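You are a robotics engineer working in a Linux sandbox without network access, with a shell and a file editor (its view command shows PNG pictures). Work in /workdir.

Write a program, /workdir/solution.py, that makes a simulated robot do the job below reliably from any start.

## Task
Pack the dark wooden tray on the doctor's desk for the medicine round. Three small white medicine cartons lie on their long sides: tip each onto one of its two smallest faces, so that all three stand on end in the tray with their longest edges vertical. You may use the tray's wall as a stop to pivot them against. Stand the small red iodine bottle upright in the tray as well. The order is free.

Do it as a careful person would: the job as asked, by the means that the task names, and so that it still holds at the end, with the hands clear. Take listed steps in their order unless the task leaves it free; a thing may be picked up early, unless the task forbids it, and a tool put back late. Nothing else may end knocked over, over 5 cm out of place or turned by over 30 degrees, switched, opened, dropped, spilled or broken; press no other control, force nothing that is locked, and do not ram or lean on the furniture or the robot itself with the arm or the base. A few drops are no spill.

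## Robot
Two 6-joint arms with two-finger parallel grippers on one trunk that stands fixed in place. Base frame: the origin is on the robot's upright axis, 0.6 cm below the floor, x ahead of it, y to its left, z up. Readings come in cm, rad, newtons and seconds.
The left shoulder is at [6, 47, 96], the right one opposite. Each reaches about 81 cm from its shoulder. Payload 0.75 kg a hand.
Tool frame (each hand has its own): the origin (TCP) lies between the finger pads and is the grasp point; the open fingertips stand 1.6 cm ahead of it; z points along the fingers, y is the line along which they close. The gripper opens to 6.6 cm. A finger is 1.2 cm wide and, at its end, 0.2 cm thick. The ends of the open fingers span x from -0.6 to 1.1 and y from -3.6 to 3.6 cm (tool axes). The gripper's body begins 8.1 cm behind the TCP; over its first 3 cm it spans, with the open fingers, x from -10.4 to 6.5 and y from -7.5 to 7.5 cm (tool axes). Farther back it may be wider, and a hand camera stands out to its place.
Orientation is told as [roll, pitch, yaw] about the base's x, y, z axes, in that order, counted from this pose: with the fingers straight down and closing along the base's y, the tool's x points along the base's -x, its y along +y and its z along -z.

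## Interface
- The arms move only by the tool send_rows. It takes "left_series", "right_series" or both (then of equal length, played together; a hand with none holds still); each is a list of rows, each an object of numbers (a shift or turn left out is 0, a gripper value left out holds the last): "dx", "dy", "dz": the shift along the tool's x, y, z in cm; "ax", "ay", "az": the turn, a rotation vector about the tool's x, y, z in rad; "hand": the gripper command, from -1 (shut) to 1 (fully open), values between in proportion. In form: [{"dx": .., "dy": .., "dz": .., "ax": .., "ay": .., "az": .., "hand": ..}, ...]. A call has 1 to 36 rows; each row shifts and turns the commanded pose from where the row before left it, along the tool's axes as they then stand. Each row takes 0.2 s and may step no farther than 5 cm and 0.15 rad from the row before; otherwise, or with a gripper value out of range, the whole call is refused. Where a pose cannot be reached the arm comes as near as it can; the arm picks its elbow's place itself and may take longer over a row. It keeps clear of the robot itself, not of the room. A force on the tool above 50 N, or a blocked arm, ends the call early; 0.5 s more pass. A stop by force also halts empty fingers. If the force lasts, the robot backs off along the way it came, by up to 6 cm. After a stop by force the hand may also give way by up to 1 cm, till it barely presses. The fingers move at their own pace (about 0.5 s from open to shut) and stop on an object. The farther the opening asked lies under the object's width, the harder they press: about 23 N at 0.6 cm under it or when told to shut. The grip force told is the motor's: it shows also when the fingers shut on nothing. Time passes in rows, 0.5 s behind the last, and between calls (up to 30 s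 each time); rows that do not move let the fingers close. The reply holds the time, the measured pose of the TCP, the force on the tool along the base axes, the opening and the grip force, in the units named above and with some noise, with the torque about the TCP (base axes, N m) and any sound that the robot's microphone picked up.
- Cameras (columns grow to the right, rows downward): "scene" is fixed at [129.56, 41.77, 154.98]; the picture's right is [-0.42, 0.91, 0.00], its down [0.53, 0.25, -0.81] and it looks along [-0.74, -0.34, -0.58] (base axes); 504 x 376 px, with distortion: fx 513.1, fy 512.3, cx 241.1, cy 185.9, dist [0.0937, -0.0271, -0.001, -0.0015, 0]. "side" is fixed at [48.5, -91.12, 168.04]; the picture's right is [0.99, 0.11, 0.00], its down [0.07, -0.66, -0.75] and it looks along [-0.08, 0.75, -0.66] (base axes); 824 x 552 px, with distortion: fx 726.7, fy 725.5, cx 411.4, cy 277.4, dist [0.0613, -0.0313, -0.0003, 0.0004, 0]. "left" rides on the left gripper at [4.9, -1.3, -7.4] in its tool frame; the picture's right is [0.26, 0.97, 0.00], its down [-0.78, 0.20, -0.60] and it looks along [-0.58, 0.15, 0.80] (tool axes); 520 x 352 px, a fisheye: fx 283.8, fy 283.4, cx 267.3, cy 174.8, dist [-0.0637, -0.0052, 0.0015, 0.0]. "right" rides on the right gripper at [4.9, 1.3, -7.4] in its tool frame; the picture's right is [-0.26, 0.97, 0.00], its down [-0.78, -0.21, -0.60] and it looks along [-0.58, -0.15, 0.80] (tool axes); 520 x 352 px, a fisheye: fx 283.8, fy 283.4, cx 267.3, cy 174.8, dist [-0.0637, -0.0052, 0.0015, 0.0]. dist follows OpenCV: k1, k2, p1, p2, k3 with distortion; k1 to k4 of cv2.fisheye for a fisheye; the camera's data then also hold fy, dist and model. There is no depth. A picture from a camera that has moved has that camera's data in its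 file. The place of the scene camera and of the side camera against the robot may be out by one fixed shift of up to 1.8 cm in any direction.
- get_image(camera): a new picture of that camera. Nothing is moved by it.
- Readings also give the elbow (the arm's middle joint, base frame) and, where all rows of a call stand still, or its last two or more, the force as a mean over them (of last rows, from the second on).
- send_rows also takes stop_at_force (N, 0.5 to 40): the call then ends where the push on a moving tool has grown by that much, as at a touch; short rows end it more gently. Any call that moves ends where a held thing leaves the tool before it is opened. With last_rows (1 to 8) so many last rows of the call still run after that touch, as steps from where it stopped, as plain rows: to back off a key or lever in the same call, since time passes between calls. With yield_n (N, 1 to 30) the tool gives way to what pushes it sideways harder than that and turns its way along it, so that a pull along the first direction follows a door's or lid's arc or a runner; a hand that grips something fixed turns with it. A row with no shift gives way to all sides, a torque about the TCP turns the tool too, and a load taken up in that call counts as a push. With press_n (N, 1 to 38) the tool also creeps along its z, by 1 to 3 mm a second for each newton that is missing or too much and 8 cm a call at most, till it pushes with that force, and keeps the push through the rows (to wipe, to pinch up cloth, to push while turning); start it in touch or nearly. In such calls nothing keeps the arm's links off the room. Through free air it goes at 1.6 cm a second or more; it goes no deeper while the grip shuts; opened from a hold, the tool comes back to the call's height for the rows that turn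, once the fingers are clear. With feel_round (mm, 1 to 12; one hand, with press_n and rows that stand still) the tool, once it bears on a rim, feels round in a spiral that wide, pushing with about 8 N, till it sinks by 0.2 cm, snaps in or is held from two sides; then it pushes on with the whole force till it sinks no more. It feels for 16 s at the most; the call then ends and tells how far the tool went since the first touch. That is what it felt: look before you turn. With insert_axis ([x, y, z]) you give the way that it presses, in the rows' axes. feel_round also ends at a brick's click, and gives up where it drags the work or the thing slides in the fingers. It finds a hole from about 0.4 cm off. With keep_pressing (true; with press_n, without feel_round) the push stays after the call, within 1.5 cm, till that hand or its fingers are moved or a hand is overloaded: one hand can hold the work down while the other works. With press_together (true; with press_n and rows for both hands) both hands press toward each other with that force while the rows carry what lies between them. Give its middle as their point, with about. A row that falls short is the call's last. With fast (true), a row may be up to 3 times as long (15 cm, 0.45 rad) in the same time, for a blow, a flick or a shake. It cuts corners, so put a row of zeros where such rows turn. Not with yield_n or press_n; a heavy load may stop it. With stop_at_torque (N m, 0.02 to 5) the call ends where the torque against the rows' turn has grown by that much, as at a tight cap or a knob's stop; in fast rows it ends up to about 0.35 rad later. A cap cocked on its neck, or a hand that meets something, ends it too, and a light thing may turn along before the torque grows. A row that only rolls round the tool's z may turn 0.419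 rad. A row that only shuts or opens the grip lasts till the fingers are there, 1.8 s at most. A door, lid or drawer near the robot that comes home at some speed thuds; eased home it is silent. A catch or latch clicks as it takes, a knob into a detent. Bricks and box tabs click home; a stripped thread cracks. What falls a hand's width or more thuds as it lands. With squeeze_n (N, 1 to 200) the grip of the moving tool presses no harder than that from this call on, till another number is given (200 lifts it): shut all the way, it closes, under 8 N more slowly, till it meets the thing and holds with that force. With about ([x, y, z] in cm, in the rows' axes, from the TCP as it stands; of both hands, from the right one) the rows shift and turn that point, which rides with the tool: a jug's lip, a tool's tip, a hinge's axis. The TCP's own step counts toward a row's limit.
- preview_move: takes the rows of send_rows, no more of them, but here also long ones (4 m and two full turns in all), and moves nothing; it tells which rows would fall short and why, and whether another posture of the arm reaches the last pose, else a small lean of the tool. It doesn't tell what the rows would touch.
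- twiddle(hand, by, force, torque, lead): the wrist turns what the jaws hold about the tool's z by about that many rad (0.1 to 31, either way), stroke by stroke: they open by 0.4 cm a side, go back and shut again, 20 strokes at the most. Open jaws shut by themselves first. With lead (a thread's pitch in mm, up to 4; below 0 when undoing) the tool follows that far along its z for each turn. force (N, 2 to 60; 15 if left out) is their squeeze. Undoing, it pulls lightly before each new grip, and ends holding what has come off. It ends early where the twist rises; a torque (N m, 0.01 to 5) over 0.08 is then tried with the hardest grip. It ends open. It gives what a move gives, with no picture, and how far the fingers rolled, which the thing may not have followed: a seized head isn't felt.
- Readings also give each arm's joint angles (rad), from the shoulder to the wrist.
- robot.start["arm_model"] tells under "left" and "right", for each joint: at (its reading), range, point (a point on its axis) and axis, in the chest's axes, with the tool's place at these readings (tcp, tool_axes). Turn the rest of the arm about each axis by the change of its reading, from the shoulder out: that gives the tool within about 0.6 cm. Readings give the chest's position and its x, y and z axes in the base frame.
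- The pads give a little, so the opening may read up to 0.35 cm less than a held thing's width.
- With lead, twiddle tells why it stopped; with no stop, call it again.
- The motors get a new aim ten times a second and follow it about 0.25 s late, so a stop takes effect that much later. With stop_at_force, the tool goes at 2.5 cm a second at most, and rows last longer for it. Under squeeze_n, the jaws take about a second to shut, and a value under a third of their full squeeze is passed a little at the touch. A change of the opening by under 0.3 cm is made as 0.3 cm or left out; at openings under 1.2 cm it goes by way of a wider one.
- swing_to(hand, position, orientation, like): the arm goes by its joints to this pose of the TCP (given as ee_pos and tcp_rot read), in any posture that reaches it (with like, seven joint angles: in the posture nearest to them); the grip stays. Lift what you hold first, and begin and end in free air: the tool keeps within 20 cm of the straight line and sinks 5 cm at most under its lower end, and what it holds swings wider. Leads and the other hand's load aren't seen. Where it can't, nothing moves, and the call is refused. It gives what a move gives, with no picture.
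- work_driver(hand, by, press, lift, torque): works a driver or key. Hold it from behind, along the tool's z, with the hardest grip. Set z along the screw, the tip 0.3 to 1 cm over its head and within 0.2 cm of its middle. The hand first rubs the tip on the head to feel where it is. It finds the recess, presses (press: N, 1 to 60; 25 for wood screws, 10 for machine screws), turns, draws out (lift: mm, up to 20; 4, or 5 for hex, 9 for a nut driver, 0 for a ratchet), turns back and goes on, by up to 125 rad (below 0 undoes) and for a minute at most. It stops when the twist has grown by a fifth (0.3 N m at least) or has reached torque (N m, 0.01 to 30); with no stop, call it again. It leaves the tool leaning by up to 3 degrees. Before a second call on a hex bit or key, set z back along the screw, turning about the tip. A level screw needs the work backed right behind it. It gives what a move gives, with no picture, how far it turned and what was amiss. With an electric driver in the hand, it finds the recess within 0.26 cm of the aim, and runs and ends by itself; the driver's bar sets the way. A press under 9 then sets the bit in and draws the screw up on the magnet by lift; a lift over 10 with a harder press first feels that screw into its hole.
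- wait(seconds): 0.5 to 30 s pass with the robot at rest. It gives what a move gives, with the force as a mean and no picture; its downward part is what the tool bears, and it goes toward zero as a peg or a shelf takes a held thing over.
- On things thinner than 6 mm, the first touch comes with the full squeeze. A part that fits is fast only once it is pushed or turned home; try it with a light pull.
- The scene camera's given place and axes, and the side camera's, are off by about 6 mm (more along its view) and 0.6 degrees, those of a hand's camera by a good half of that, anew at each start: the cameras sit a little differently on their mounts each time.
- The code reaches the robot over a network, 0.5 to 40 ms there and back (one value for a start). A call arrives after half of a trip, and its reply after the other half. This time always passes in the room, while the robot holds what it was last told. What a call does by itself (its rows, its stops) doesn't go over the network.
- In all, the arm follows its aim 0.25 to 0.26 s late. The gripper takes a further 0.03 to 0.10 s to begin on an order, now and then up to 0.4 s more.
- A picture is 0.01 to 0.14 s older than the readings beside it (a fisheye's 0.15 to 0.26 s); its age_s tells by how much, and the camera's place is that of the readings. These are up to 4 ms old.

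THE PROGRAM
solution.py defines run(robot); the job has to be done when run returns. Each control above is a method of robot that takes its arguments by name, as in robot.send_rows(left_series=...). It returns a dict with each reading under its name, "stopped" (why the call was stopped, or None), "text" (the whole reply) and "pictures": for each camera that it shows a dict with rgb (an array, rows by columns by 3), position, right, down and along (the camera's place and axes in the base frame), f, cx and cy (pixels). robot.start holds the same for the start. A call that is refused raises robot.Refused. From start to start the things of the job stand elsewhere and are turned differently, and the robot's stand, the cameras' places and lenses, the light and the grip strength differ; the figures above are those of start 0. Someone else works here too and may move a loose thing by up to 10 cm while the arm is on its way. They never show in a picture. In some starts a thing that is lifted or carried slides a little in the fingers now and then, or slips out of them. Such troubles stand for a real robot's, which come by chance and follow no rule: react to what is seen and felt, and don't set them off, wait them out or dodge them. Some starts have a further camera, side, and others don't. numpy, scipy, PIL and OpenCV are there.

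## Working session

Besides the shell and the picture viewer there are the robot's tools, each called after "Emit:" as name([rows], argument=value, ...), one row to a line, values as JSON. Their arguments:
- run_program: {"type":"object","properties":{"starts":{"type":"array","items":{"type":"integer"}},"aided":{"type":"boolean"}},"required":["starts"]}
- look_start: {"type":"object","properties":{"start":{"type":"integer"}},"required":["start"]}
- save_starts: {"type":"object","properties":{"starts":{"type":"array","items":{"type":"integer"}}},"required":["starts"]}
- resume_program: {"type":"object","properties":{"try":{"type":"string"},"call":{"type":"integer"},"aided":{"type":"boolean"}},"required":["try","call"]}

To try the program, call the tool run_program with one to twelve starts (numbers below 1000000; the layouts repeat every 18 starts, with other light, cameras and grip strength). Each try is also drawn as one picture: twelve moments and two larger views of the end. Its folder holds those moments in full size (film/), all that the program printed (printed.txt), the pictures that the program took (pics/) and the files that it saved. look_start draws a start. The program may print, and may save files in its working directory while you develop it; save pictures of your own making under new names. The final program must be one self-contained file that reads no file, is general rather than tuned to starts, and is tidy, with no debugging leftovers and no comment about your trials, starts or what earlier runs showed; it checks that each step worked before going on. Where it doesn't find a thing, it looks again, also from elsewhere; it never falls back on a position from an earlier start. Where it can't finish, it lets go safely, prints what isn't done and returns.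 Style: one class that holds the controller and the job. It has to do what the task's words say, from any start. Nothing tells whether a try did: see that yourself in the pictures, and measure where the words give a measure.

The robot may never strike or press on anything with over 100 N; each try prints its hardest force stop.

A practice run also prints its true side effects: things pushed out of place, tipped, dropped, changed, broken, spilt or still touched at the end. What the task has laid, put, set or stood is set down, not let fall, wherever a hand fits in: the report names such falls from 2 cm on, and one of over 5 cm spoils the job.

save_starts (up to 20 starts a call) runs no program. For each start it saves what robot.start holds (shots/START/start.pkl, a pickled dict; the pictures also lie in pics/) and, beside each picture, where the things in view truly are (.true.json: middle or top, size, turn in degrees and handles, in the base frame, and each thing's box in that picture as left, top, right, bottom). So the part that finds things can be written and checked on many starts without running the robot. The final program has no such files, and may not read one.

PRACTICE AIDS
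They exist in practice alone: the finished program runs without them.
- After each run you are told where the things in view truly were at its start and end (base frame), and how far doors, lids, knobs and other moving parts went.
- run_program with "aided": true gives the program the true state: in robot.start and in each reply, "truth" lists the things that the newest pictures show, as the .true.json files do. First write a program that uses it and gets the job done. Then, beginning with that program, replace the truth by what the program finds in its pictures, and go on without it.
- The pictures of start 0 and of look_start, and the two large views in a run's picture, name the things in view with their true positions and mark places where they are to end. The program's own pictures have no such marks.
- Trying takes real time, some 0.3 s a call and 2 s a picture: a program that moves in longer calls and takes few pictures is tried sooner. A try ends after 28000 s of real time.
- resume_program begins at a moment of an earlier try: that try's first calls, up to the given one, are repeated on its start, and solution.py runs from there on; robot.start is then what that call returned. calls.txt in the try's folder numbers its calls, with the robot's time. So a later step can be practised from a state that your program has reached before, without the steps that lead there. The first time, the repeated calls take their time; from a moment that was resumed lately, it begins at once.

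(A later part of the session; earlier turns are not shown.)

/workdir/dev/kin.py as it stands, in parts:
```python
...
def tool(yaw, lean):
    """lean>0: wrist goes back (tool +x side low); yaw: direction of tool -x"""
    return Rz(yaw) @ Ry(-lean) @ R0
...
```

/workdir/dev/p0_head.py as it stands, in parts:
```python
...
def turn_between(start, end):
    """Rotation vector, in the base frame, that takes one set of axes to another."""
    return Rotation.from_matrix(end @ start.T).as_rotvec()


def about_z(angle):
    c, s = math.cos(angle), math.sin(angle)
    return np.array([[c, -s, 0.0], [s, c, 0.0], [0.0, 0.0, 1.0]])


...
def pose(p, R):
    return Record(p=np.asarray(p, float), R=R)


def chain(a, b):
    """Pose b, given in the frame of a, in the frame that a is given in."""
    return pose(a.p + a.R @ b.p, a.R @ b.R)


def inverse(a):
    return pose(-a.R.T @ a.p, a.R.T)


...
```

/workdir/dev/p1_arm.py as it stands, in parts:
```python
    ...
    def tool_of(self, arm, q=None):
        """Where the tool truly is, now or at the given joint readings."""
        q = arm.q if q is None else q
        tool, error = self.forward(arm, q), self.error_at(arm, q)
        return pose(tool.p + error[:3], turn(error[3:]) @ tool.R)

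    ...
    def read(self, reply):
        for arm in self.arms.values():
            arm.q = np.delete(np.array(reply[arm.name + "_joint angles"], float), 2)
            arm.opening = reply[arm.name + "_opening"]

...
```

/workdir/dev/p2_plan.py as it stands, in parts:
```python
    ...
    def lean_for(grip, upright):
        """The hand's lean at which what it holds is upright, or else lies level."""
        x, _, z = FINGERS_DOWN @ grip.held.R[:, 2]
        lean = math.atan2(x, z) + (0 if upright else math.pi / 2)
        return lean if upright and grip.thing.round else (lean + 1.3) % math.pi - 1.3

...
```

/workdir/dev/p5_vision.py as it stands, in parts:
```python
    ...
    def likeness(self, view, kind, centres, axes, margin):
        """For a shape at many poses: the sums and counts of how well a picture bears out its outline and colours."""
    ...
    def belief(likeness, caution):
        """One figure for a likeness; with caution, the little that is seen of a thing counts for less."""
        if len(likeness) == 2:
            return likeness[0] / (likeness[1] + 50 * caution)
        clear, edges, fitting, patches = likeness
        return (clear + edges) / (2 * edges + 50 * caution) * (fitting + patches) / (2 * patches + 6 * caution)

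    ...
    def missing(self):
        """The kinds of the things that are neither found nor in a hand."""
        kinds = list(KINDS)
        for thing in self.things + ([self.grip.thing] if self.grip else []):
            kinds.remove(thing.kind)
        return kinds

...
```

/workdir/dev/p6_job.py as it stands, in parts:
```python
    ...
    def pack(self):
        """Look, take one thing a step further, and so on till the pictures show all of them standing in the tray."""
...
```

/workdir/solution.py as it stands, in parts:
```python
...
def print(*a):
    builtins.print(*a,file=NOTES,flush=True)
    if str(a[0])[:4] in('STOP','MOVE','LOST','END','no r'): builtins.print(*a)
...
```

```bash
cd /workdir/dev && cat > tap.py <<'EOF'


import pickle, time, traceback
np.set_printoptions(precision=1,suppress=True,linewidth=200,floatmode='fixed')
def loose(tr): return [t for t in tr or [] if 'centre' in t and t['name'][:3] in('med','iod','woo')]
def slim(r):
    r=dict(r); r['truth']=loose(r.get('truth'))
    r['pictures']={k:{**p,'rgb':cv2.imencode('.png',p['rgb'])[1]} for k,p in r.get('pictures',{}).items()}
    return r
class Tap:
    def __init__(s,robot): s.robot=robot; s.start=robot.start; s.Refused=robot.Refused; s.log=[('start',{},slim(robot.start))]; s.seen=[]
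    def get_image(s,**k):
        r=s.robot.get_image(**k); s.log.append(('get_image',k,slim(r))); s.seen.append(loose(r.get('truth'))); return r
    def send_rows(s,**k):
        try: r=s.robot.send_rows(**k)
        except s.Refused as e: print('REFUSED',e); s.log.append(('send_rows',k,None)); raise
        s.log.append(('send_rows',k,slim({**r,'pictures':{}}))); s.last=r; return r
class Noted(TrayPacker):
    out=None; loud=True
    def note(s,*a):
        print(f'[{len(s.robot.log)-1}]',*a,file=s.out,flush=True)
        if s.loud and str(a[0])[:1]=='!': print(*a)
    def true(s,n): return list({tuple(t['centre']):t for x in s.robot.seen[-n:] for t in x}.values())
    def err(s,thing,n):
        tr=s.true(n); T=[t for t in tr if t['name'][0]=='w']
        if T: s.T=pose(np.array(T[0]['centre'])-[0,0,3.2],about_z(math.radians(T[0]['yaw']+90)))
        tr=[t for t in tr if t['name'][0]=='mi'[thing.round]]
        if not tr: return ''
        p=chain(s.T,chain(inverse(s.tray),thing)).p; x=min(tr,key=lambda t:np.linalg.norm(p-t['centre']))
        return f"err {p-x['centre']} tilt {x['tilt']} h {x['foot_top_z'][1]-x['foot_top_z'][0]:.1f} foot {x['foot_top_z'][0]-s.T.p[2]:.1f}"
    def make_out(s,views):
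        t0=time.process_time(); ok=super().make_out(views)
        s.note('survey' if ok and not s.missing() else '!survey incomplete',f'{time.process_time()-t0:.0f}s',s.tray and s.tray.p)
        for t in s.things: s.note('    ',t.kind,t.posture,chain(inverse(s.tray),t).p[:2],f'bel {t.belief:.2f}',s.err(t,len(views)))
        return ok
    def next_step(s):
        t0=time.process_time(); st=super().next_step()
        if st:
            g,pl=st; s.note('plan' if pl.upright else '!relay',f'{time.process_time()-t0:.0f}s',g.thing.kind,g.thing.posture,g.arm.name,'held',g.held.p,f'open {g.opening:.1f} endlean {np.degrees(s.lean_for(g,pl.upright)):.0f} m {g.merit:.1f} room {g.room:.1f}',chain(inverse(s.tray),pl.thing).p[:2],f'head {np.degrees(pl.spot[2]):.0f}')
        return st
    def shows(s,views,body,least):
        b=s.belief(sum(s.likeness(v,body.kind,body.p[None],body.R[None],0.5) for v in views),0.3)[0]; s.bel=getattr(s,'bel',[])+[f'{b:.2f}']; return b>least
    def track(s,arm,cameras,target=None):
        s.bel=[]; before=s.tool_of(arm); ok=super().track(arm,cameras,target); t=target or s.grip.thing; now=s.tool_of(arm)
        s.note('  track' if ok else '!changed',len(cameras),'by',now.p-before.p,f'{np.degrees(np.linalg.norm(turn_between(before.R,now.R))):.1f}','bel',*s.bel,s.err(t,len(cameras))); return ok
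    def follow_load(s,own):
        h=s.grip.held; super().follow_load(own); d=s.grip.held.p-h.p; a=np.degrees(turn_between(h.R,s.grip.held.R))
        s.note('!slid' if np.linalg.norm(d)>0.8 or abs(a[1])>8 else '  slide',d,a)
    def settle(s,arm,tool):
        ok=super().settle(arm,tool); s.note('    settle' if ok else '!unsettled',s.tool_of(arm).p-tool.p,f'{np.degrees(np.linalg.norm(turn_between(tool.R,s.tool_of(arm).R))):.1f}'); return ok
    def travel(s,arm,tool):
        ok=super().travel(arm,tool)
        if not ok: s.note('!travel failed')
        return ok
    def lower(s,arm,tool):
        ok=super().lower(arm,tool); s.note('  lowered' if ok else '!not borne',s.tool_of(arm).p-tool.p,s.robot.last[arm.name+'_ft_force']); return ok
    def set_jaws(s,arm,opening,**o):
        super().set_jaws(arm,opening,**o)
        if o: s.note('  shut',arm.opening)
    def pick_up(s,g):
        ok=super().pick_up(g)
        if not ok: s.note('!pick failed',g.arm.opening)
        return ok
    def send(s,arm,rows,**o):
        c=arm.command; ok=super().send(arm,rows,**o)
        if not ok: s.note('!stop',s.robot.last['stopped'],(100*(arm.q-c)).round())
        return ok
def run(robot):
    tap=Tap(robot); Noted.out=open('notes.txt','w')
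    try: Noted(tap).pack()
    finally:
        for i in range(0,len(tap.log),120): pickle.dump(tap.log[i:i+120],open(f'log{i//120:02}.pkl','wb'))
EOF
cat > build.sh <<'EOF'
#!/bin/bash
cd /workdir/dev
python - "$@" <<'PY'
import sys
parts=[open(f).read().strip('\n') for f in ['p0_head.py','p0b_shapes.py','p3_init.py','p1_arm.py','p2_plan.py','p5_vision.py','p6_job.py']]
s='\n\n\n'.join(parts[:3])+'\n\n'+'\n\n'.join(parts[3:])+'\n'
open('clean.py','w').write(s)
open('../solution.py','w').write(s+''.join(open(f).read() for f in sys.argv[1:]))
PY
python -m py_compile ../solution.py && rm -rf ../__pycache__ && wc -l ../solution.py
EOF
chmod +x build.sh && ./build.sh tap.py
```

```text
1325 ../solution.py
```

Emit:
run_program(starts=[40,41], aided=true)

```text
start 40: the program ran to its end; ended at 330 s after 222 calls; force stops 0; side effects: none; picture: runs/013_start40/film.png
truly, at the start (base frame, cm): medicine box middle [33.2, -14.1, 76.5], turned 14.0 degrees; wooden tray middle [50.0, 0.1, 77.1], turned -88.0 degrees; medicine box middle [29.1, -4.8, 76.5], turned 41.0 degrees; medicine box middle [32.2, 9.1, 76.5], turned -21.0 degrees; iodine bottle middle [26.9, 16.0, 78.2], turned 150.0 degrees; wooden tray top [50.0, 0.1, 75.3], turned -88.0 degrees; mouse mat middle [51.3, 0.8, 74.1], turned -158.0 degrees; keyboard nine key middle [64.8, 10.8, 75.8], slid to -0.0 (shut 0.0, open 0.2); desk upper drawer middle [40.6, 8.7, 59.3], slid to 0.0 (shut 0.0, open 33.0); keyboard six key middle [64.8, 12.9, 75.7], slid to -0.0 (shut 0.0, open 0.2)
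truly, at the end (base frame, cm): medicine box middle [55.9, -6.5, 79.1], turned 167.0 degrees; wooden tray middle [50.0, 0.1, 77.1], turned -88.0 degrees; medicine box middle [45.3, -3.6, 79.1], turned 167.0 degrees; medicine box middle [55.1, 3.1, 79.1], turned 167.0 degrees; iodine bottle middle [45.0, 6.7, 79.5], turned -151.0 degrees; wooden tray top [50.0, 0.1, 75.3], turned -88.0 degrees
truly, parts that move: keyboard nine key slides from 0 (shut) to 2 (open) mm: -0 at the start, -0 to -0 on the way, -0 at the end; desk upper drawer slides from 0 (shut) to 330 (open) mm: 0 at the start, 0 to 0 on the way, 0 at the end; keyboard six key slides from 0 (shut) to 2 (open) mm: -0 at the start, -0 to -0 on the way, -0 at the end; keyboard three key slides from 0 (shut) to 2 (open) mm: -0 at the start, -0 to -0 on the way, -0 at the end; keyboard eight key slides from 0 (shut) to 2 (open) mm: -0 at the start, -0 to -0 on the way, -0 at the end; keyboard five key slides from 0 (shut) to 2 (open) mm: -0 at the start, -0 to -0 on the way, -0 at the end; keyboard two key slides from 0 (shut) to 2 (open) mm: -0 at the start, -0 to -0 on the way, -0 at the end; keyboard seven key slides from 0 (shut) to 2 (open) mm: -0 at the start, -0 to -0 on the way, -0 at the end
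All three cartons and the bottle stand in the tray.

start 41: the program ran to its end; ended at 333 s after 213 calls; force stops 0; side effects: none; picture: runs/013_start41/film.png
truly, at the start (base frame, cm): medicine box middle [28.0, -17.9, 77.0], turned 66.0 degrees; wooden tray middle [51.5, 0.7, 77.7], turned -92.0 degrees; medicine box middle [36.3, -1.3, 77.0], turned -96.0 degrees; medicine box middle [28.9, -5.5, 77.0], turned -145.0 degrees; iodine bottle middle [30.1, 22.2, 78.7], turned -171.0 degrees; wooden tray top [51.5, 0.7, 75.8], turned -92.0 degrees; mouse mat middle [52.8, 1.3, 74.6], turned -162.0 degrees
truly, at the end (base frame, cm): medicine box middle [56.9, -6.3, 79.7], turned 163.0 degrees; wooden tray middle [51.5, 0.7, 77.7], turned -92.0 degrees; medicine box middle [46.2, -2.5, 79.7], turned 163.0 degrees; medicine box middle [57.2, 3.9, 79.7], turned -17.0 degrees; iodine bottle middle [47.1, 8.0, 80.0], turned -120.0 degrees; wooden tray top [51.5, 0.7, 75.8], turned -92.0 degrees
truly, parts that move: desk upper drawer slides from 0 (shut) to 330 (open) mm: 0 at the start, 0 to 0 on the way, 0 at the end; keyboard nine key slides from 0 (shut) to 2 (open) mm: -0 at the start, -0 to -0 on the way, -0 at the end; keyboard six key slides from 0 (shut) to 2 (open) mm: -0 at the start, -0 to -0 on the way, -0 at the end; keyboard eight key slides from 0 (shut) to 2 (open) mm: -0 at the start, -0 to -0 on the way, -0 at the end; keyboard three key slides from 0 (shut) to 2 (open) mm: -0 at the start, -0 to -0 on the way, -0 at the end; keyboard five key slides from 0 (shut) to 2 (open) mm: -0 at the start, -0 to -0 on the way, -0 at the end; keyboard seven key slides from 0 (shut) to 2 (open) mm: -0 at the start,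 -0 to -0 on the way, -0 at the end; keyboard two key slides from 0 (shut) to 2 (open) mm: -0 at the start, -0 to -0 on the way, -0 at the end
All three cartons and the bottle stand in the tray.
```

```bash
cd /workdir/runs && cat 013_start41/notes.txt; ls -la 013_start41
```

```text
[18] survey 7s [51.7  0.6 74.2]
[18]      carton side [-15.1  -2.7] bel 0.59 err [ 0.1 -0.2 -0.0] tilt 0 h 5.0 foot 0.0
[18]      carton side [-22.7 -19.5] bel 0.48 err [ 0.2 -0.1  0.0] tilt 0 h 5.0 foot 0.0
[18]      bottle end [-22.2  20.6] bel 0.48 err [-0.1 -0.2  0.1] tilt 0 h 8.5 foot 0.0
[18]      carton side [-22.4  -7.4] bel 0.44 err [-0.1 -0.4 -0.1] tilt 0 h 5.0 foot 0.0
[18] plan 5s carton side left held [-0.1  0.0  1.4] open 6.6 endlean 62 m -0.2 room 2.7 [5.5 3.5] head -10
[24]   track 4 by [-0.1  0.0  0.4] 0.3 bel 0.38 0.61 0.41 0.39 0.44 0.49 err [-0.0 -0.3 -0.1] tilt 0 h 5.0 foot 0.0
[25]     settle [ 0.1 -0.1 -0.0] 0.3
[26]     settle [0.1 0.1 0.1] 0.4
[27]   track 1 by [ 0.0 -0.1  0.1] 0.1 bel 0.40 err [ 0.0 -0.3 -0.0] tilt 0 h 5.0 foot 0.0
[27]     settle [ 0.0 -0.0  0.2] 0.3
[28]     settle [-0.0  0.1 -0.2] 0.4
[29]   shut 2.9
[33]   slide [-0.1  0.0  0.0] [ 0.8 -0.2  0.4]
[33] plan 2s carton side left held [-0.0  0.0  1.2] open 6.6 endlean 62 m -0.2 room 2.7 [5.5 3.5] head -10
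[39]   slide [-0.1 -0.0 -0.0] [ 0.4 -1.1 -0.0]
[39]   track 4 by [-0.7 -0.2 -0.2] 0.3 bel 0.63 0.38 0.31 0.40 err [ 0.0 -0.1 -0.1] tilt 90 h 7.9 foot 4.7
[41]     settle [0.1 0.1 0.0] 0.3
[43]     settle [-0.0 -0.2  0.1] 0.6
[49]   lowered [ 0.2 -0.0 -0.2] [-13.0, 13.8, 13.4]
[68] survey 7s [51.7  0.6 74.2]
[68]      carton side [-15.1  -2.7] bel 0.59 err [ 0.1 -0.2  0.0] tilt 0 h 5.0 foot 0.0
[68]      carton end [5.4 3.4] bel 0.59 err [-0.1 -0.0 -0.1] tilt 90 h 7.8 foot 1.3
[68]      carton side [-22.7 -19.5] bel 0.48 err [ 0.2 -0.1  0.0] tilt 0 h 5.0 foot 0.0
[68]      bottle end [-22.3  20.6] bel 0.50 err [-0.2 -0.2  0.1] tilt 0 h 8.5 foot 0.0
[68] plan 2s carton side right held [1.1 0.0 2.0] open 6.6 endlean 62 m 0.0 room 2.3 [ 5.5 -7.0] head -7
[74]   track 4 by [0.1 0.1 0.2] 0.3 bel 0.45 0.63 0.50 0.58 0.46 0.50 err [ 0.2 -0.1  0.0] tilt 0 h 5.0 foot 0.0
[75]     settle [0.0 0.0 0.0] 0.6
[76]     settle [-0.1  0.1  0.1] 0.3
[77]   track 1 by [-0.1 -0.1  0.1] 0.2 bel 0.46 err [ 0.1 -0.1 -0.0] tilt 0 h 5.0 foot 0.0
[77]     settle [-0.1  0.0  0.2] 0.6
[78]     settle [ 0.1  0.1 -0.1] 0.2
[79]   shut 2.94
[83]   slide [ 0.0 -0.0 -0.1] [ 0.5 -0.6  0.4]
[83] plan 1s carton side right held [ 1.2 -0.0  1.9] open 6.6 endlean 62 m 0.0 room 2.3 [ 5.5 -7.0] head -7
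[90]   slide [-0.1 -0.0 -0.2] [-0.0 -1.1 -0.2]
[90]   track 4 by [-0.7  0.5 -0.5] 1.1 bel 0.59 0.63 0.50 0.45 err [ 0.0  0.0 -0.1] tilt 89 h 7.9 foot 4.0
[91]     settle [-0.1  0.1 -0.2] 0.7
[92]     settle [ 0.0 -0.0  0.2] 0.4
[98]   lowered [ 0.2  0.1 -0.2] [-1.9, -3.0, 10.3]
[117] survey 7s [51.7  0.6 74.3]
[117]      carton end [ 5.7 -6.8] bel 0.63 err [ 0.1 -0.0 -0.0] tilt 90 h 7.8 foot 1.3
[117]      carton end [5.4 3.4] bel 0.59 err [-0.1 -0.0 -0.0] tilt 90 h 7.8 foot 1.3
[117]      carton side [-15.0  -2.7] bel 0.59 err [ 0.1 -0.2  0.0] tilt 0 h 5.0 foot 0.0
[117]      bottle end [-22.3  20.5] bel 0.50 err [-0.2 -0.2  0.1] tilt 0 h 8.5 foot 0.0
[117] plan 1s bottle end left held [0.1 0.0 0.5] open 6.6 endlean 10 m 0.0 room 4.7 [-5.0  7.0] head -44
[123]   track 4 by [0.1 0.1 0.6] 0.3 bel 0.43 0.60 0.53 0.55 0.51 0.41 err [-0.1 -0.2  0.1] tilt 0 h 8.5 foot 0.0
[124]     settle [ 0.0 -0.0 -0.1] 0.6
[125]     settle [-0.1  0.1  0.1] 0.4
[126]   track 1 by [-0.1  0.1 -0.1] 0.4 bel 0.43 err [-0.1 -0.2  0.1] tilt 0 h 8.5 foot 0.0
[126]     settle [-0.2  0.2 -0.0] 0.4
[127]     settle [ 0.2 -0.1 -0.1] 0.3
[128]   shut 3.63
[132]   slide [-0.1  0.0  0.1] [ 0.0  0.2 -0.0]
[132] plan 1s bottle end left held [0.1 0.0 0.4] open 6.6 endlean 11 m 0.0 room 4.7 [-5.0  7.0] head -44
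[138]   slide [0.0 0.0 0.1] [-0.1 -0.6  0.2]
[138]   track 4 by [-0.3 -0.2  0.2] 1.6 bel 0.53 0.52 0.43 0.48 err [-0.1 -0.4  0.1] tilt 1 h 8.6 foot 5.3
[139]     settle [ 0.0 -0.1  0.0] 0.6
[141]     settle [-0.1 -0.1 -0.1] 0.3
[147]   lowered [ 0.4 -0.2  0.0] [3.2, -0.8, 11.4]
[165] survey 8s [51.7  0.7 74.3]
[165]      carton side [-15.0  -2.7] bel 0.59 err [ 0.1 -0.2  0.0] tilt 0 h 5.0 foot 0.0
[165]      carton end [ 5.7 -6.8] bel 0.63 err [ 0.1  0.1 -0.0] tilt 90 h 7.8 foot 1.3
[165]      bottle end [-4.6  7.0] bel 0.58 err [ 0.0 -0.0  0.1] tilt 0 h 8.5 foot 1.3
[165]      carton end [5.4 3.3] bel 0.60 err [-0.1 -0.1 -0.1] tilt 90 h 7.8 foot 1.3
[165] plan 0s carton side right held [1.3 0.0 1.9] open 4.3 endlean 70 m 0.0 room 0.3 [-5.0 -3.5] head 3
[171]   track 4 by [-0.0  0.1  0.0] 0.4 bel 0.44 0.55 0.54 0.55 0.55 0.52 err [ 0.0 -0.2 -0.0] tilt 0 h 5.0 foot 0.0
[171]     settle [ 0.2 -0.1  0.2] 0.5
[173]     settle [ 0.0 -0.1 -0.3] 0.2
[174]   track 1 by [0.0 0.3 0.1] 0.2 bel 0.43 err [ 0.0 -0.2 -0.0] tilt 0 h 5.0 foot 0.0
[174]     settle [ 0.0  0.2 -0.1] 0.5
[175]     settle [ 0.0 -0.1  0.1] 0.3
[176]   shut 2.9
[180]   slide [-0.1 -0.1  0.0] [ 0.3 -0.8 -0.4]
[180] plan 0s carton side right held [ 1.2 -0.1  2.0] open 4.3 endlean 69 m 0.0 room 0.3 [-5.0 -3.5] head 3
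[187]   slide [ 0.0 -0.0  0.1] [-0.6  0.8 -0.2]
[187]   track 4 by [0.0 0.1 0.1] 1.0 bel 0.57 0.47 0.58 0.56 err [0.3 0.0 0.0] tilt 88 h 8.1 foot 3.9
[188]     settle [ 0.1  0.1 -0.1] 0.1
[189]     settle [ 0.1 -0.0  0.1] 0.2
[194]   lowered [0.1 0.1 0.1] [-7.9, -14.8, 11.7]
[213] survey 8s [51.8  0.7 74.4]
[213]      carton end [-5.1 -3.5] bel 0.67 err [ 0.0 -0.1 -0.0] tilt 90 h 7.8 foot 1.3
[213]      bottle end [-4.7  7.0] bel 0.56 err [-0.0 -0.2  0.1] tilt 0 h 8.5 foot 1.3
[213]      carton end [ 5.7 -6.8] bel 0.62 err [ 0.0 -0.0 -0.0] tilt 90 h 7.8 foot 1.3
[213]      carton end [5.4 3.4] bel 0.59 err [-0.2 -0.0 -0.1] tilt 90 h 7.8 foot 1.3
total 31276
drwxr-xr-x  4 agent agent     4096 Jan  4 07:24 .
drwxr-xr-x 39 agent agent     4096 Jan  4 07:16 ..
-rw-r--r--  1 agent agent     4516 Jan  1  1970 calls.txt
drwxr-xr-x  2 agent agent     4096 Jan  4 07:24 film
-rw-r--r--  1 agent agent  1385662 Jan  1  1970 film.png
-rw-r--r--  1 agent agent 17412443 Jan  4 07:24 log00.pkl
-rw-r--r--  1 agent agent 13110527 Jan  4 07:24 log01.pkl
-rw-r--r--  1 agent agent     5538 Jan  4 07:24 notes.txt
drwxr-xr-x  2 agent agent     4096 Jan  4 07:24 pics
-rw-r--r--  1 agent agent       52 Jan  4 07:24 printed.txt
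-rw-r--r--  1 agent agent    72765 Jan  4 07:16 solution.py
```

View /workdir/runs/013_start41/film.png

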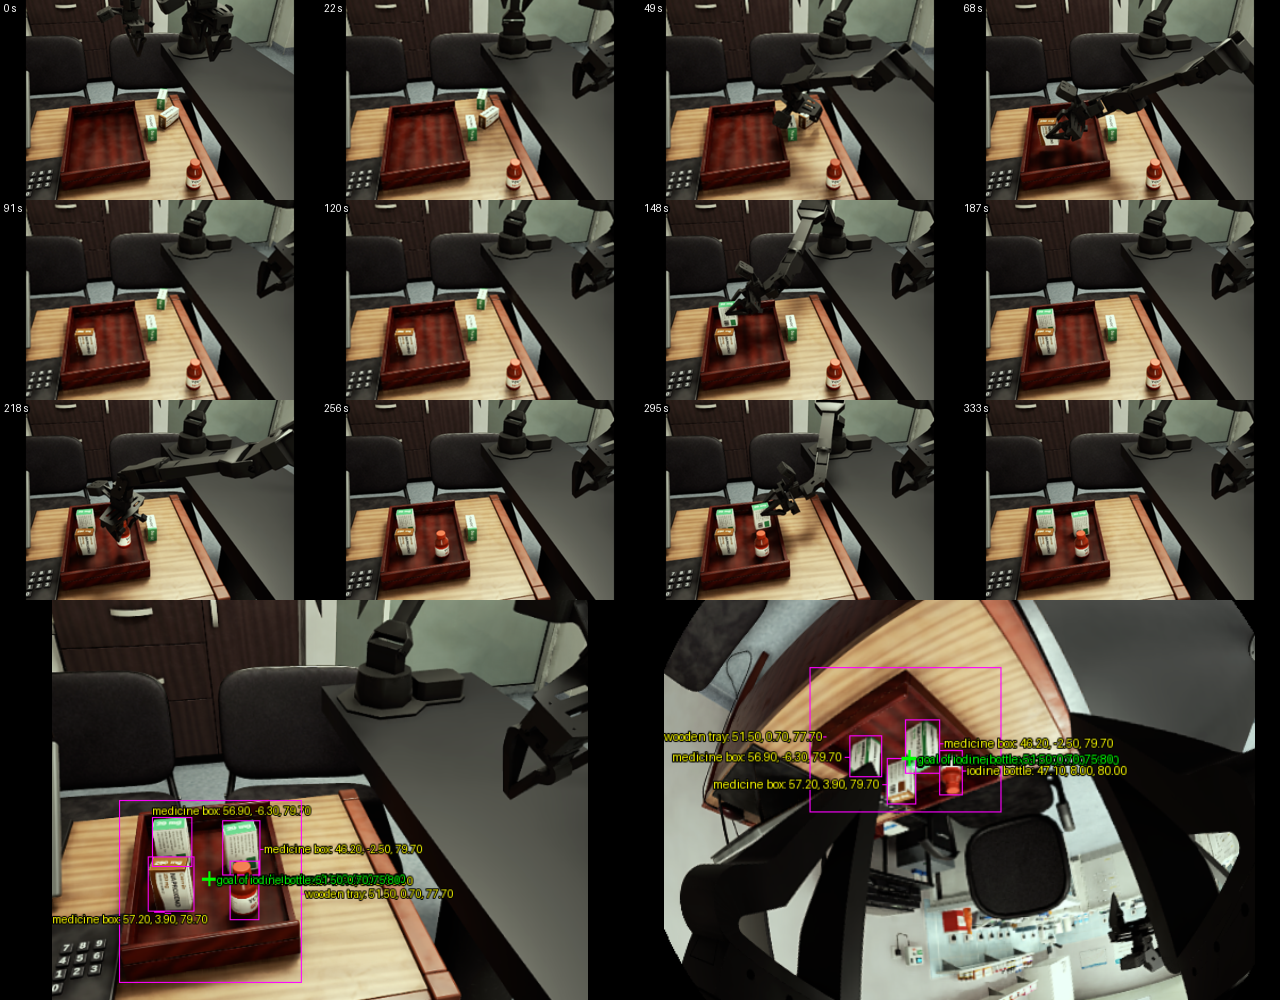

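```bash
cd /workdir/dev && ls -la && cat build.sh && wc -l p*.py tap.py
```

```text
total 384
drwxr-xr-x 3 agent agent  4096 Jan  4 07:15 .
drwxr-xr-x 8 agent agent  4096 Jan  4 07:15 ..
-rw-r--r-- 1 agent agent  1197 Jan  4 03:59 a.txt
-rw-r--r-- 1 agent agent  3616 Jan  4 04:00 aided1.py
-rw-r--r-- 1 agent agent  4972 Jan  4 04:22 aided2.py
-rw-r--r-- 1 agent agent  6177 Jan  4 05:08 aided3.py
-rw-r--r-- 1 agent agent  1273 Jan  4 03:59 b.txt
-rwxr-xr-x 1 agent agent   462 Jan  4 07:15 build.sh
-rw-r--r-- 1 agent agent  2363 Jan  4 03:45 cam.py
-rw-r--r-- 1 agent agent 68266 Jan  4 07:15 clean.py
-rw-r--r-- 1 agent agent   448 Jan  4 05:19 data.py
-rw-r--r-- 1 agent agent   512 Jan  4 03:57 devlib.py
-rw-r--r-- 1 agent agent  1693 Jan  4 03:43 explore1.py
-rw-r--r-- 1 agent agent   941 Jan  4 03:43 job1.py
-rw-r--r-- 1 agent agent   816 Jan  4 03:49 job2.py
-rw-r--r-- 1 agent agent  1597 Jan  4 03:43 kin.py
-rw-r--r-- 1 agent agent  2903 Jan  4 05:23 lab.py
drwxr-xr-x 2 agent agent  4096 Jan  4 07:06 old
-rw-r--r-- 1 agent agent  6633 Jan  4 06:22 p0_head.py
-rw-r--r-- 1 agent agent  7255 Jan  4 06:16 p0b_shapes.py
-rw-r--r-- 1 agent agent  9034 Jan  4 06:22 p1_arm.py
-rw-r--r-- 1 agent agent 15883 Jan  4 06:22 p2_plan.py
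-rw-r--r-- 1 agent agent  1442 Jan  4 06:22 p3_init.py
-rw-r--r-- 1 agent agent 20821 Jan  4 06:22 p5_vision.py
-rw-r--r-- 1 agent agent  7195 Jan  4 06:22 p6_job.py
-rw-r--r-- 1 agent agent   584 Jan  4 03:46 t1.py
-rw-r--r-- 1 agent agent  3227 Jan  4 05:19 t10.py
-rw-r--r-- 1 agent agent  1392 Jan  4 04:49 t11.py
-rw-r--r-- 1 agent agent  1115 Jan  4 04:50 t12.py
-rw-r--r-- 1 agent agent  1233 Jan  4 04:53 t13.py
-rw-r--r-- 1 agent agent  4482 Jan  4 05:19 t14.py
-rw-r--r-- 1 agent agent  1460 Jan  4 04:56 t15.py
-rw-r--r-- 1 agent agent   748 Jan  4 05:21 t16.py
-rw-r--r-- 1 agent agent   393 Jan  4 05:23 t17.py
-rw-r--r-- 1 agent agent  1407 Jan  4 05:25 t18.py
-rw-r--r-- 1 agent agent  1286 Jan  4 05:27 t19.py
-rw-r--r-- 1 agent agent   873 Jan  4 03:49 t2.py
-rw-r--r-- 1 agent agent  4222 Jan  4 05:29 t20.py
-rw-r--r-- 1 agent agent   373 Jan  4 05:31 t21.py
-rw-r--r-- 1 agent agent  1281 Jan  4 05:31 t22.py
-rw-r--r-- 1 agent agent  1427 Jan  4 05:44 t23.py
-rw-r--r-- 1 agent agent  2552 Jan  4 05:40 t24.py
-rw-r--r-- 1 agent agent   416 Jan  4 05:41 t25.py
-rw-r--r-- 1 agent agent  1581 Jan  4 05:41 t26.py
-rw-r--r-- 1 agent agent  1808 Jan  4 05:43 t27.py
-rw-r--r-- 1 agent agent   432 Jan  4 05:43 t28.py
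-rw-r--r-- 1 agent agent  2135 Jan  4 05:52 t29.py
-rw-r--r-- 1 agent agent   368 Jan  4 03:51 t3.py
-rw-r--r-- 1 agent agent   525 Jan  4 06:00 t30.py
-rw-r--r-- 1 agent agent  2785 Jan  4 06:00 t31.py
-rw-r--r-- 1 agent agent  1018 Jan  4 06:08 t32.py
-rw-r--r-- 1 agent agent   674 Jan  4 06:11 t33.py
-rw-r--r-- 1 agent agent   322 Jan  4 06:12 t34.py
-rw-r--r-- 1 agent agent  3425 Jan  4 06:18 t35.py
-rw-r--r-- 1 agent agent  1150 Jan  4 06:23 t36.py
-rw-r--r-- 1 agent agent   725 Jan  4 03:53 t4.py
-rw-r--r-- 1 agent agent   823 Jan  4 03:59 t5.py
-rw-r--r-- 1 agent agent   961 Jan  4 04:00 t6.py
-rw-r--r-- 1 agent agent   346 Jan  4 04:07 t7.py
-rw-r--r-- 1 agent agent  1875 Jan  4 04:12 t8.py
-rw-r--r-- 1 agent agent   893 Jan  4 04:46 t9.py
-rw-r--r-- 1 agent agent  4499 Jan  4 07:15 tap.py
#!/bin/bash
cd /workdir/dev
python - "$@" <<'PY'
import sys
parts=[open(f).read().strip('\n') for f in ['p0_head.py','p0b_shapes.py','p3_init.py','p1_arm.py','p2_plan.py','p5_vision.py','p6_job.py']]
s='\n\n\n'.join(parts[:3])+'\n\n'+'\n\n'.join(parts[3:])+'\n'
open('clean.py','w').write(s)
open('../solution.py','w').write(s+''.join(open(f).read() for f in sys.argv[1:]))
PY
python -m py_compile ../solution.py && rm -rf ../__pycache__ && wc -l ../solution.py
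  158 p0_head.py
  139 p0b_shapes.py
  165 p1_arm.py
  266 p2_plan.py
   27 p3_init.py
  345 p5_vision.py
  150 p6_job.py
   72 tap.py
 1322 total
```

```bash
cd /workdir/dev && cat p0_head.py p0b_shapes.py p3_init.py
```

```text
"""Stand three medicine cartons on end, and the iodine bottle upright, in the wooden tray.

A carton is gripped across its thickness with the hand leaning one way, turned by a
right angle in the air and set down with the hand leaning the other way. Things and
cameras are located by fitting shape models to the edges in the pictures.
Lengths are in cm and angles in rad.
"""
import functools
import itertools
import math
from types import SimpleNamespace as Record

import cv2
import numpy as np
from scipy.ndimage import gaussian_filter
from scipy.spatial.transform import Rotation

UP = np.array([0.0, 0.0, 1.0])
EYE = np.eye(3)
BASE = Record(p=np.zeros(3), R=EYE)
BALL = np.array([way for way in itertools.product((-1, 0, 1), repeat=3) if any(way)], float)
BALL /= np.linalg.norm(BALL, axis=1, keepdims=True)

# The robot. Joints: waist, shoulder, elbow, forearm roll, wrist pitch, wrist roll.
SIDE = {"left": -1.0, "right": 1.0}
UPPER_ARM, ELBOW_OFFSET, FOREARM, HAND = math.hypot(30, 6), math.atan2(6, 30), 30.0, 19.98
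JOINT_MIN = np.array([-1.0, -1.5, 0.42, -2.8, 0.28, -2.95])
JOINT_MAX = np.array([2.0, 1.15, 2.9, 2.8, 2.12, 2.95])
JOINT_ERROR = np.array([0.02, 0.02, 0.02, 0.05, 0.04, 0.05])
FINGERS_DOWN = np.diag([-1.0, 1.0, -1.0])
FULL_OPENING = 6.6
# Poses (x, y, z, heading, lean) from which the right hand overlooks the desk; the first is its home.
LOOKOUTS = [(22, -32, 109, 1.25, 0.45), (40, -26, 114, 1.6, 0.1), (22, -10, 114, 0.55, 0.3),
            (46, -18, 110, 2.0, 0.0), (32, -14, 112, 0.6, 0.0)]
DECK = (np.array([-5.0, 0.0, 80.5]), np.array([21.0, 62.0, 3.0]))
# Parts of the hand in tool axes, each given by two cross-sections (x from, to, y from, to, z).
# A finger's y counts from its pad.
FINGER_PARTS = [((-0.6, 1.1, 0.0, 0.3, 1.6), (-3.1, 3.2, 0.6, 2.8, -5.3)),
                ((-3.1, 3.2, 0.6, 2.8, -5.3), (-2.2, 2.2, 0.6, 2.8, -7.7))]
BODY_PARTS = [((-2.3, 2.0, -7.6, 7.6, -7.7), (-3.0, 3.0, -7.6, 7.6, -10.4)),
              ((-3.7, 3.0, -3.0, 3.0, -10.4), (-3.7, 3.5, -3.5, 3.5, -22.0)),
              ((-10.5, -10.1, -2.5, 2.5, -9.9), (-11.3, -3.5, -2.5, 2.5, -12.1)),
              ((-11.3, -3.5, -2.5, 2.5, -12.1), (-7.5, -3.5, -2.5, 2.5, -14.2)),
              ((4.3, 5.9, -2.4, 2.4, -7.4), (2.0, 6.5, -2.4, 2.4, -8.8))]

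# The things, as half sizes; their own z is the axis that has to end vertical.
KINDS = ["carton", "carton", "carton", "bottle"]
HALF = {"carton": np.array([1.5, 2.5, 3.9]), "bottle": np.array([2.0, 2.0, 4.25])}
BOTTLE_RINGS = [(0, 0, True), (1, 0, True), (1, 0.7, True), (1, 3.9, True), (1, 5.3, False), (0.62, 6.6, False),
                (0.65, 8.5, True), (0, 8.5, True)]
POSTURE = {"end": EYE,
           "side": np.array([[0.0, 0.0, 1.0], [1.0, 0.0, 0.0], [0.0, 1.0, 0.0]]),
           "flat": np.array([[0.0, 0.0, 1.0], [0.0, -1.0, 0.0], [1.0, 0.0, 0.0]])}
# What to search the pictures for: kind, posture, and so many headings over this arc.
SEARCHES = [("carton", "side", 6, math.pi), ("carton", "end", 4, math.pi), ("carton", "flat", 4, math.pi),
            ("bottle", "end", 1, 0.0), ("bottle", "side", 12, 2 * math.pi)]
# The tray's x runs from its low front wall to its back wall; z counts from the desk.
TRAY_X, TRAY_Y, TRAY_WALL = 11.5, 16.0, 1.2
TRAY_FOOT, TRAY_FLOOR, TRAY_FRONT, TRAY_RIM = 0.3, 1.3, 3.5, 6.1
DESK_HEIGHT = 74.0
# The least belief with which a thing counts as found, and as still in its place.
FOUND, IN_PLACE = 0.31, 0.22

SQUEEZE = {"carton": 8.0, "bottle": 14.0}
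HOVER = {"pick": 6.5, "place": 3.5}
MOST_ROUNDS = 20


def turn(vector):
    """Rotation matrix of a rotation vector."""
    return cv2.Rodrigues(np.asarray(vector, float))[0]


def turn_between(start, end):
    """Rotation vector, in the base frame, that takes one set of axes to another."""
    return Rotation.from_matrix(end @ start.T).as_rotvec()


def about_z(angle):
    c, s = math.cos(angle), math.sin(angle)
    return np.array([[c, -s, 0.0], [s, c, 0.0], [0.0, 0.0, 1.0]])


def about_y(angle):
    c, s = math.cos(angle), math.sin(angle)
    return np.array([[c, 0.0, s], [0.0, 1.0, 0.0], [-s, 0.0, c]])


def tool_axes(heading, lean):
    """Tool axes with level jaws; the fingers point down and, by lean, towards heading."""
    return about_z(heading) @ about_y(-lean) @ FINGERS_DOWN


def pose(p, R):
    return Record(p=np.asarray(p, float), R=R)


def chain(a, b):
    """Pose b, given in the frame of a, in the frame that a is given in."""
    return pose(a.p + a.R @ b.p, a.R @ b.R)


def inverse(a):
    return pose(-a.R.T @ a.p, a.R.T)


def put(body, place):
    body.p, body.R = place.p, place.R
    return body


def raised(a, height):
    return pose(a.p + height * UP, a.R)


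def backed_off(tool, height):
    """A tool pose, raised; fingers that lean forward are also drawn back along themselves."""
    back = tool.R[:, 2] / tool.R[2, 2] if tool.R[2, 0] < 0 else UP
    return pose(tool.p + height * back, tool.R)


def squared(held, thing):
    """A thing's pose in the tool's frame, once the closing pads have centred it and turned it square."""
    if thing.round:
        axis = held.R[:, 2]
        wanted = axis * [1, 0, 1]
    else:
        axis = held.R[:, np.argmax(abs(held.R[1]))]
        wanted = axis * [0, 1, 0]
    return pose(held.p * [1, 0, 1], turn(np.cross(axis, wanted) / np.linalg.norm(wanted)) @ held.R)


def block(frame, low, high):
    """Box between two corners of a frame."""
    low, high = np.asarray(low, float), np.asarray(high, float)
    return Record(p=frame.p + frame.R @ (low + high) / 2, R=frame.R, half=abs(high - low) / 2, round=False)


def lattice(near, far, spacing):
    """Points all over the surface of a part that is given by two cross-sections."""
    near, far = np.array(near), np.array(far)
    extent = [max(near[1] - near[0], far[1] - far[0]), max(near[3] - near[2], far[3] - far[2]), abs(far[4] - near[4])]
    steps = np.stack(np.meshgrid(*[np.linspace(0, 1, int(e / spacing) + 2) for e in extent]), -1).reshape(-1, 3)
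    a, b, c = steps[(steps % 1 == 0).any(axis=1)].T
    x0, x1, y0, y1, z = (near + c[:, None] * (far - near)).T
    return np.c_[x0 + a * (x1 - x0), y0 + b * (y1 - y0), z]


def distance(points, solid):
    """Distance of points from a box or a cylinder, negative inside it."""
    x, y, z = np.abs(solid.R.T @ (points.reshape(-1, 3) - solid.p).T)
    if solid.round:
        x, y = np.hypot(x, y), 0 * y
    x, y, z = x - solid.half[0], y - solid.half[1], z - solid.half[2]
    outside = np.sqrt(np.maximum(x, 0) ** 2 + np.maximum(y, 0) ** 2 + np.maximum(z, 0) ** 2)
    return (outside + np.minimum(np.maximum(np.maximum(x, y), z), 0)).reshape(points.shape[:-1])


def spaced(a, b, spacing):
    """Evenly spaced points between two."""
    count = max(round(np.linalg.norm(b - a) / spacing), 1)
    return a + (np.arange(count)[:, None] + 0.5) / count * (b - a)


def shape_of(lines, spacing):
    """Samples along edges, each given as (from, to, one face's normal, the other's, way out of the shape, sharp).

    A sharp edge shows where either face is seen; any other only where just one is.
    """
    samples = [(point, (b - a) / np.linalg.norm(b - a), *rest) for a, b, *rest in lines for point in spaced(a, b, spacing)]
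    points, tangents, one, two, bulges, sharp = map(np.array, zip(*samples))
    return Record(points=points, tangents=tangents, faces=np.array([one, two]), bulges=bulges, sharp=sharp)


def stacked(corners, rings, creased):
    """Edges of a shape made of scaled copies of a polygon; a ring is (scale, z, whether it is sharp)."""
    grid = np.array([[(x * scale, y * scale, z) for x, y in corners] for scale, z, _ in rings])
    after = np.roll(grid, -1, axis=1)
    normals = np.cross(after[1:] - grid[:-1], grid[1:] - after[:-1])
    normals /= np.linalg.norm(normals, axis=2, keepdims=True)
    for i, j in itertools.product(range(1, len(rings) - 1), range(len(corners))):
        face, below, beside = normals[i, j], normals[i - 1, j], normals[i, j - 1]
        yield grid[i, j], after[i, j], face, below, face + below, rings[i][2]
        if i < len(rings) - 2:
            yield grid[i, j], grid[i + 1, j], face, beside, (face + beside) / (1 + face @ beside), creased


def tray_lines():
    """Edges at which a wall's dark face meets the desk or the wall's lit top."""
    for out, along, rim in ((-EYE[0], TRAY_Y * EYE[1], TRAY_FRONT), (EYE[0], TRAY_Y * EYE[1], TRAY_RIM),
                            (-EYE[1], TRAY_X * EYE[0], TRAY_RIM), (EYE[1], TRAY_X * EYE[0], TRAY_RIM)):
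        foot, inner = out * [TRAY_X - 0.1, TRAY_Y, 0], 0.9 * along
        top = foot + (rim - 0.15) * UP
        yield top - inner, top + inner, out, 0 * UP, UP - out, False
        yield top - 1.1 * out - inner, top - 1.1 * out + inner, -out, 0 * UP, UP + out, False
        if out[0] < 1:
            yield foot + TRAY_FOOT * UP - along, foot + TRAY_FOOT * UP + along, out, -UP, out - UP, False


def skin_of(patches):
    """Patches of a surface, each given as (point, normal, whether it is red rather than pale)."""
    points, normals, red = map(np.array, zip(*patches))
    return Record(points=points, normals=normals, red=red)


def shapes():
    x, y, z = HALF["carton"]
    rings = [(0, -z, True), (1, -z, True), (1, z, True), (0, z, True)]
    carton = shape_of(stacked([(x, y), (-x, y), (-x, -y), (x, -y)], rings, True), 0.9)
    carton.skin = skin_of([((way * a, way * b, height), way * normal, False) for way in (-1, 1) for height in (-2.4, 0, 2.4)
                           for a, b, normal in ((x, -1.3, EYE[0]), (x, 1.3, EYE[0]), (0, y, EYE[1]))])
    carton.print = skin_of([((way * a, way * b, height), way * normal, False)
                            for way in (-1, 1) for height in np.linspace(0.3 - z, z - 0.3, 45) for across in np.linspace(-1, 1, 13)
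                            for a, b, normal in ((x, across * (y - 0.4), EYE[0]), (across * (x - 0.4), y, EYE[1]))])
    radius, _, z = HALF["bottle"]
    circle = [about_z(angle)[0] for angle in np.arange(16) * math.pi / 8]
    rings = [(scale, height - z, sharp) for scale, height, sharp in BOTTLE_RINGS]
    bottle = shape_of(stacked([radius * way[:2] for way in circle], rings, False), 0.9)
    bottle.skin = skin_of([(out * way + (height - z) * UP, way + rise * UP, red) for way in circle[::2] for out, height, rise, red
                           in ((radius, 1.6, 0, False), (radius, 3.0, 0, False), (1.7, 5.7, 0.5, True), (1.2, 7.7, 0.3, True))])
    bottle.print = skin_of([(radius * about_z(angle)[0] + height * UP, about_z(angle)[0], False)
                            for angle in np.arange(64) * math.pi / 32 for height in np.linspace(0.3 - z, 0.8, 30)])
    return {"carton": carton, "bottle": bottle, "tray": shape_of(tray_lines(), 1.5)}


def ramp(values, low, high):
    """-1 up to low, 1 from high on, and in proportion between."""
    return np.clip(2 * (values - low) / (high - low) - 1, -1, 1)


def project(view, points):
    """Pixels at which a camera sees points."""
    x, y, z = np.moveaxis((points - view.p) @ view.R, -1, 0)
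    lens, k = view.lens, view.lens["dist"]
    if lens["model"] == "fisheye":
        radius = np.hypot(x, y) + 1e-6
        angle = np.arctan2(radius, z)
        s = np.minimum(angle, 1.3) ** 2
        scale = angle * (1 + s * (k[0] + s * (k[1] + s * (k[2] + s * k[3])))) / radius
        x, y = x * scale, y * scale
    else:
        x, y = x / np.maximum(z, 1), y / np.maximum(z, 1)
        s = np.minimum(x * x + y * y, 1)
        scale = 1 + s * (k[0] + s * (k[1] + s * k[4]))
        x, y = (x * scale + 2 * k[2] * x * y + k[3] * (s + 2 * x * x),
                y * scale + 2 * k[3] * x * y + k[2] * (s + 2 * y * y))
    return np.stack([lens["f"] * x + lens["cx"], lens["fy"] * y + lens["cy"]], -1)


def sample(image, pixels):
    """Values of an image at pixel places; zero outside it."""
    flat = pixels.reshape(-1, 2).astype(np.float32)
    padded = np.resize(flat, (len(flat) // 512 + 1, 512, 2))
    values = cv2.remap(image, padded, None, cv2.INTER_LINEAR).reshape(-1, *image.shape[2:])
    return values[:len(flat)].reshape(pixels.shape[:-1] + image.shape[2:])


def pattern(view, blur):
    """The details of about this size in a picture, all brought to much the same contrast."""
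    light = view.colour[..., 0]
    detail = cv2.GaussianBlur(light, (0, 0), blur) - cv2.GaussianBlur(light, (0, 0), 2 * blur)
    return detail / np.sqrt(cv2.GaussianBlur(detail ** 2, (0, 0), 2 * blur) + 0.02 ** 2)


def search(score, starts, spread, stages, count=700):
    """The vector with the best score(vectors, margin), found in ever smaller clouds round the best ones so far."""
    draws, best = np.random.default_rng(0).normal(size=(count, len(spread))) * spread, np.atleast_2d(starts)
    for size, margin in stages:
        tries = np.vstack([best, np.resize(best, draws.shape) + size * draws])
        best = tries[np.argsort(-score(tries, margin))[:count // 80 + 2]]
    return best[0]


def moved(body, pivot, moves):
    """Places and axes of a body after each of many moves (shift, turn about a pivot)."""
    turns = Rotation.from_rotvec(moves[:, 3:]).as_matrix()
    return pivot + moves[:, :3] + turns @ (body.p - pivot), turns @ body.R


def counter_moved(body, pivot, moves):
    """Places and axes at which a body appears to a camera that makes those moves."""
    turns = Rotation.from_rotvec(-moves[:, 3:]).as_matrix()
    return pivot + np.einsum("nij,nj->ni", turns, body.p - pivot - moves[:, :3]), turns @ body.R


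def make_move(bodies, pivot, move):
    for body in bodies:
        (body.p,), (body.R,) = moved(body, pivot, move[None])


def tether(body, anchor, shift, twist):
    """Declare how far, along and about an anchor's axes, a body may truly be from where it is now."""
    body.anchor, body.expected = anchor, chain(inverse(anchor), body)
    body.slack = np.r_[np.broadcast_to(shift, 3), np.broadcast_to(twist, 3)]
    return body


class TrayPacker:
    """Controller for the two arms, and the job."""

    def __init__(self, robot):
        self.robot = robot
        self.finger = [lattice(*part, 1.3) for part in FINGER_PARTS]
        self.body = [lattice(*part, 2.2) for part in BODY_PARTS]
        self.shapes = shapes()
        self.arms = {}
        for name, side in SIDE.items():
            shoulder = np.add(robot.start["chest position"], robot.start["arm_model"][name]["point"][1])
            lag = np.array([[0.003, 0.026, 0.006, 0.002, 0.004, 0.005], [-0.003, -0.008, -0.010, -0.002, -0.004, -0.005]])
            arm = Record(name=name, side=side, shoulder=shoulder, lag=lag, rising=np.zeros(6, int), touching=False,
                         sightings=[], errors=np.zeros(12), seen_at=np.zeros((0, 6)), strays=np.zeros((0, 6)))
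            arm.home, *arm.lookouts = (self.joints_for(arm, pose([x, y * side, z], tool_axes(heading * side, lean)))
                                       for x, y, z, heading, lean in LOOKOUTS)
            self.arms[name] = arm
        self.read(robot.start)
        for arm in self.arms.values():
            arm.command = arm.q.copy()
        self.cameras = list(robot.start["pictures"])
        self.tray, self.things, self.grip = None, [], None
        self.mounts, self.desk_spots, self.setbacks, self.wary = {}, [], [], True

    def other(self, arm):
        return self.arms["left" if arm.name == "right" else "right"]
```

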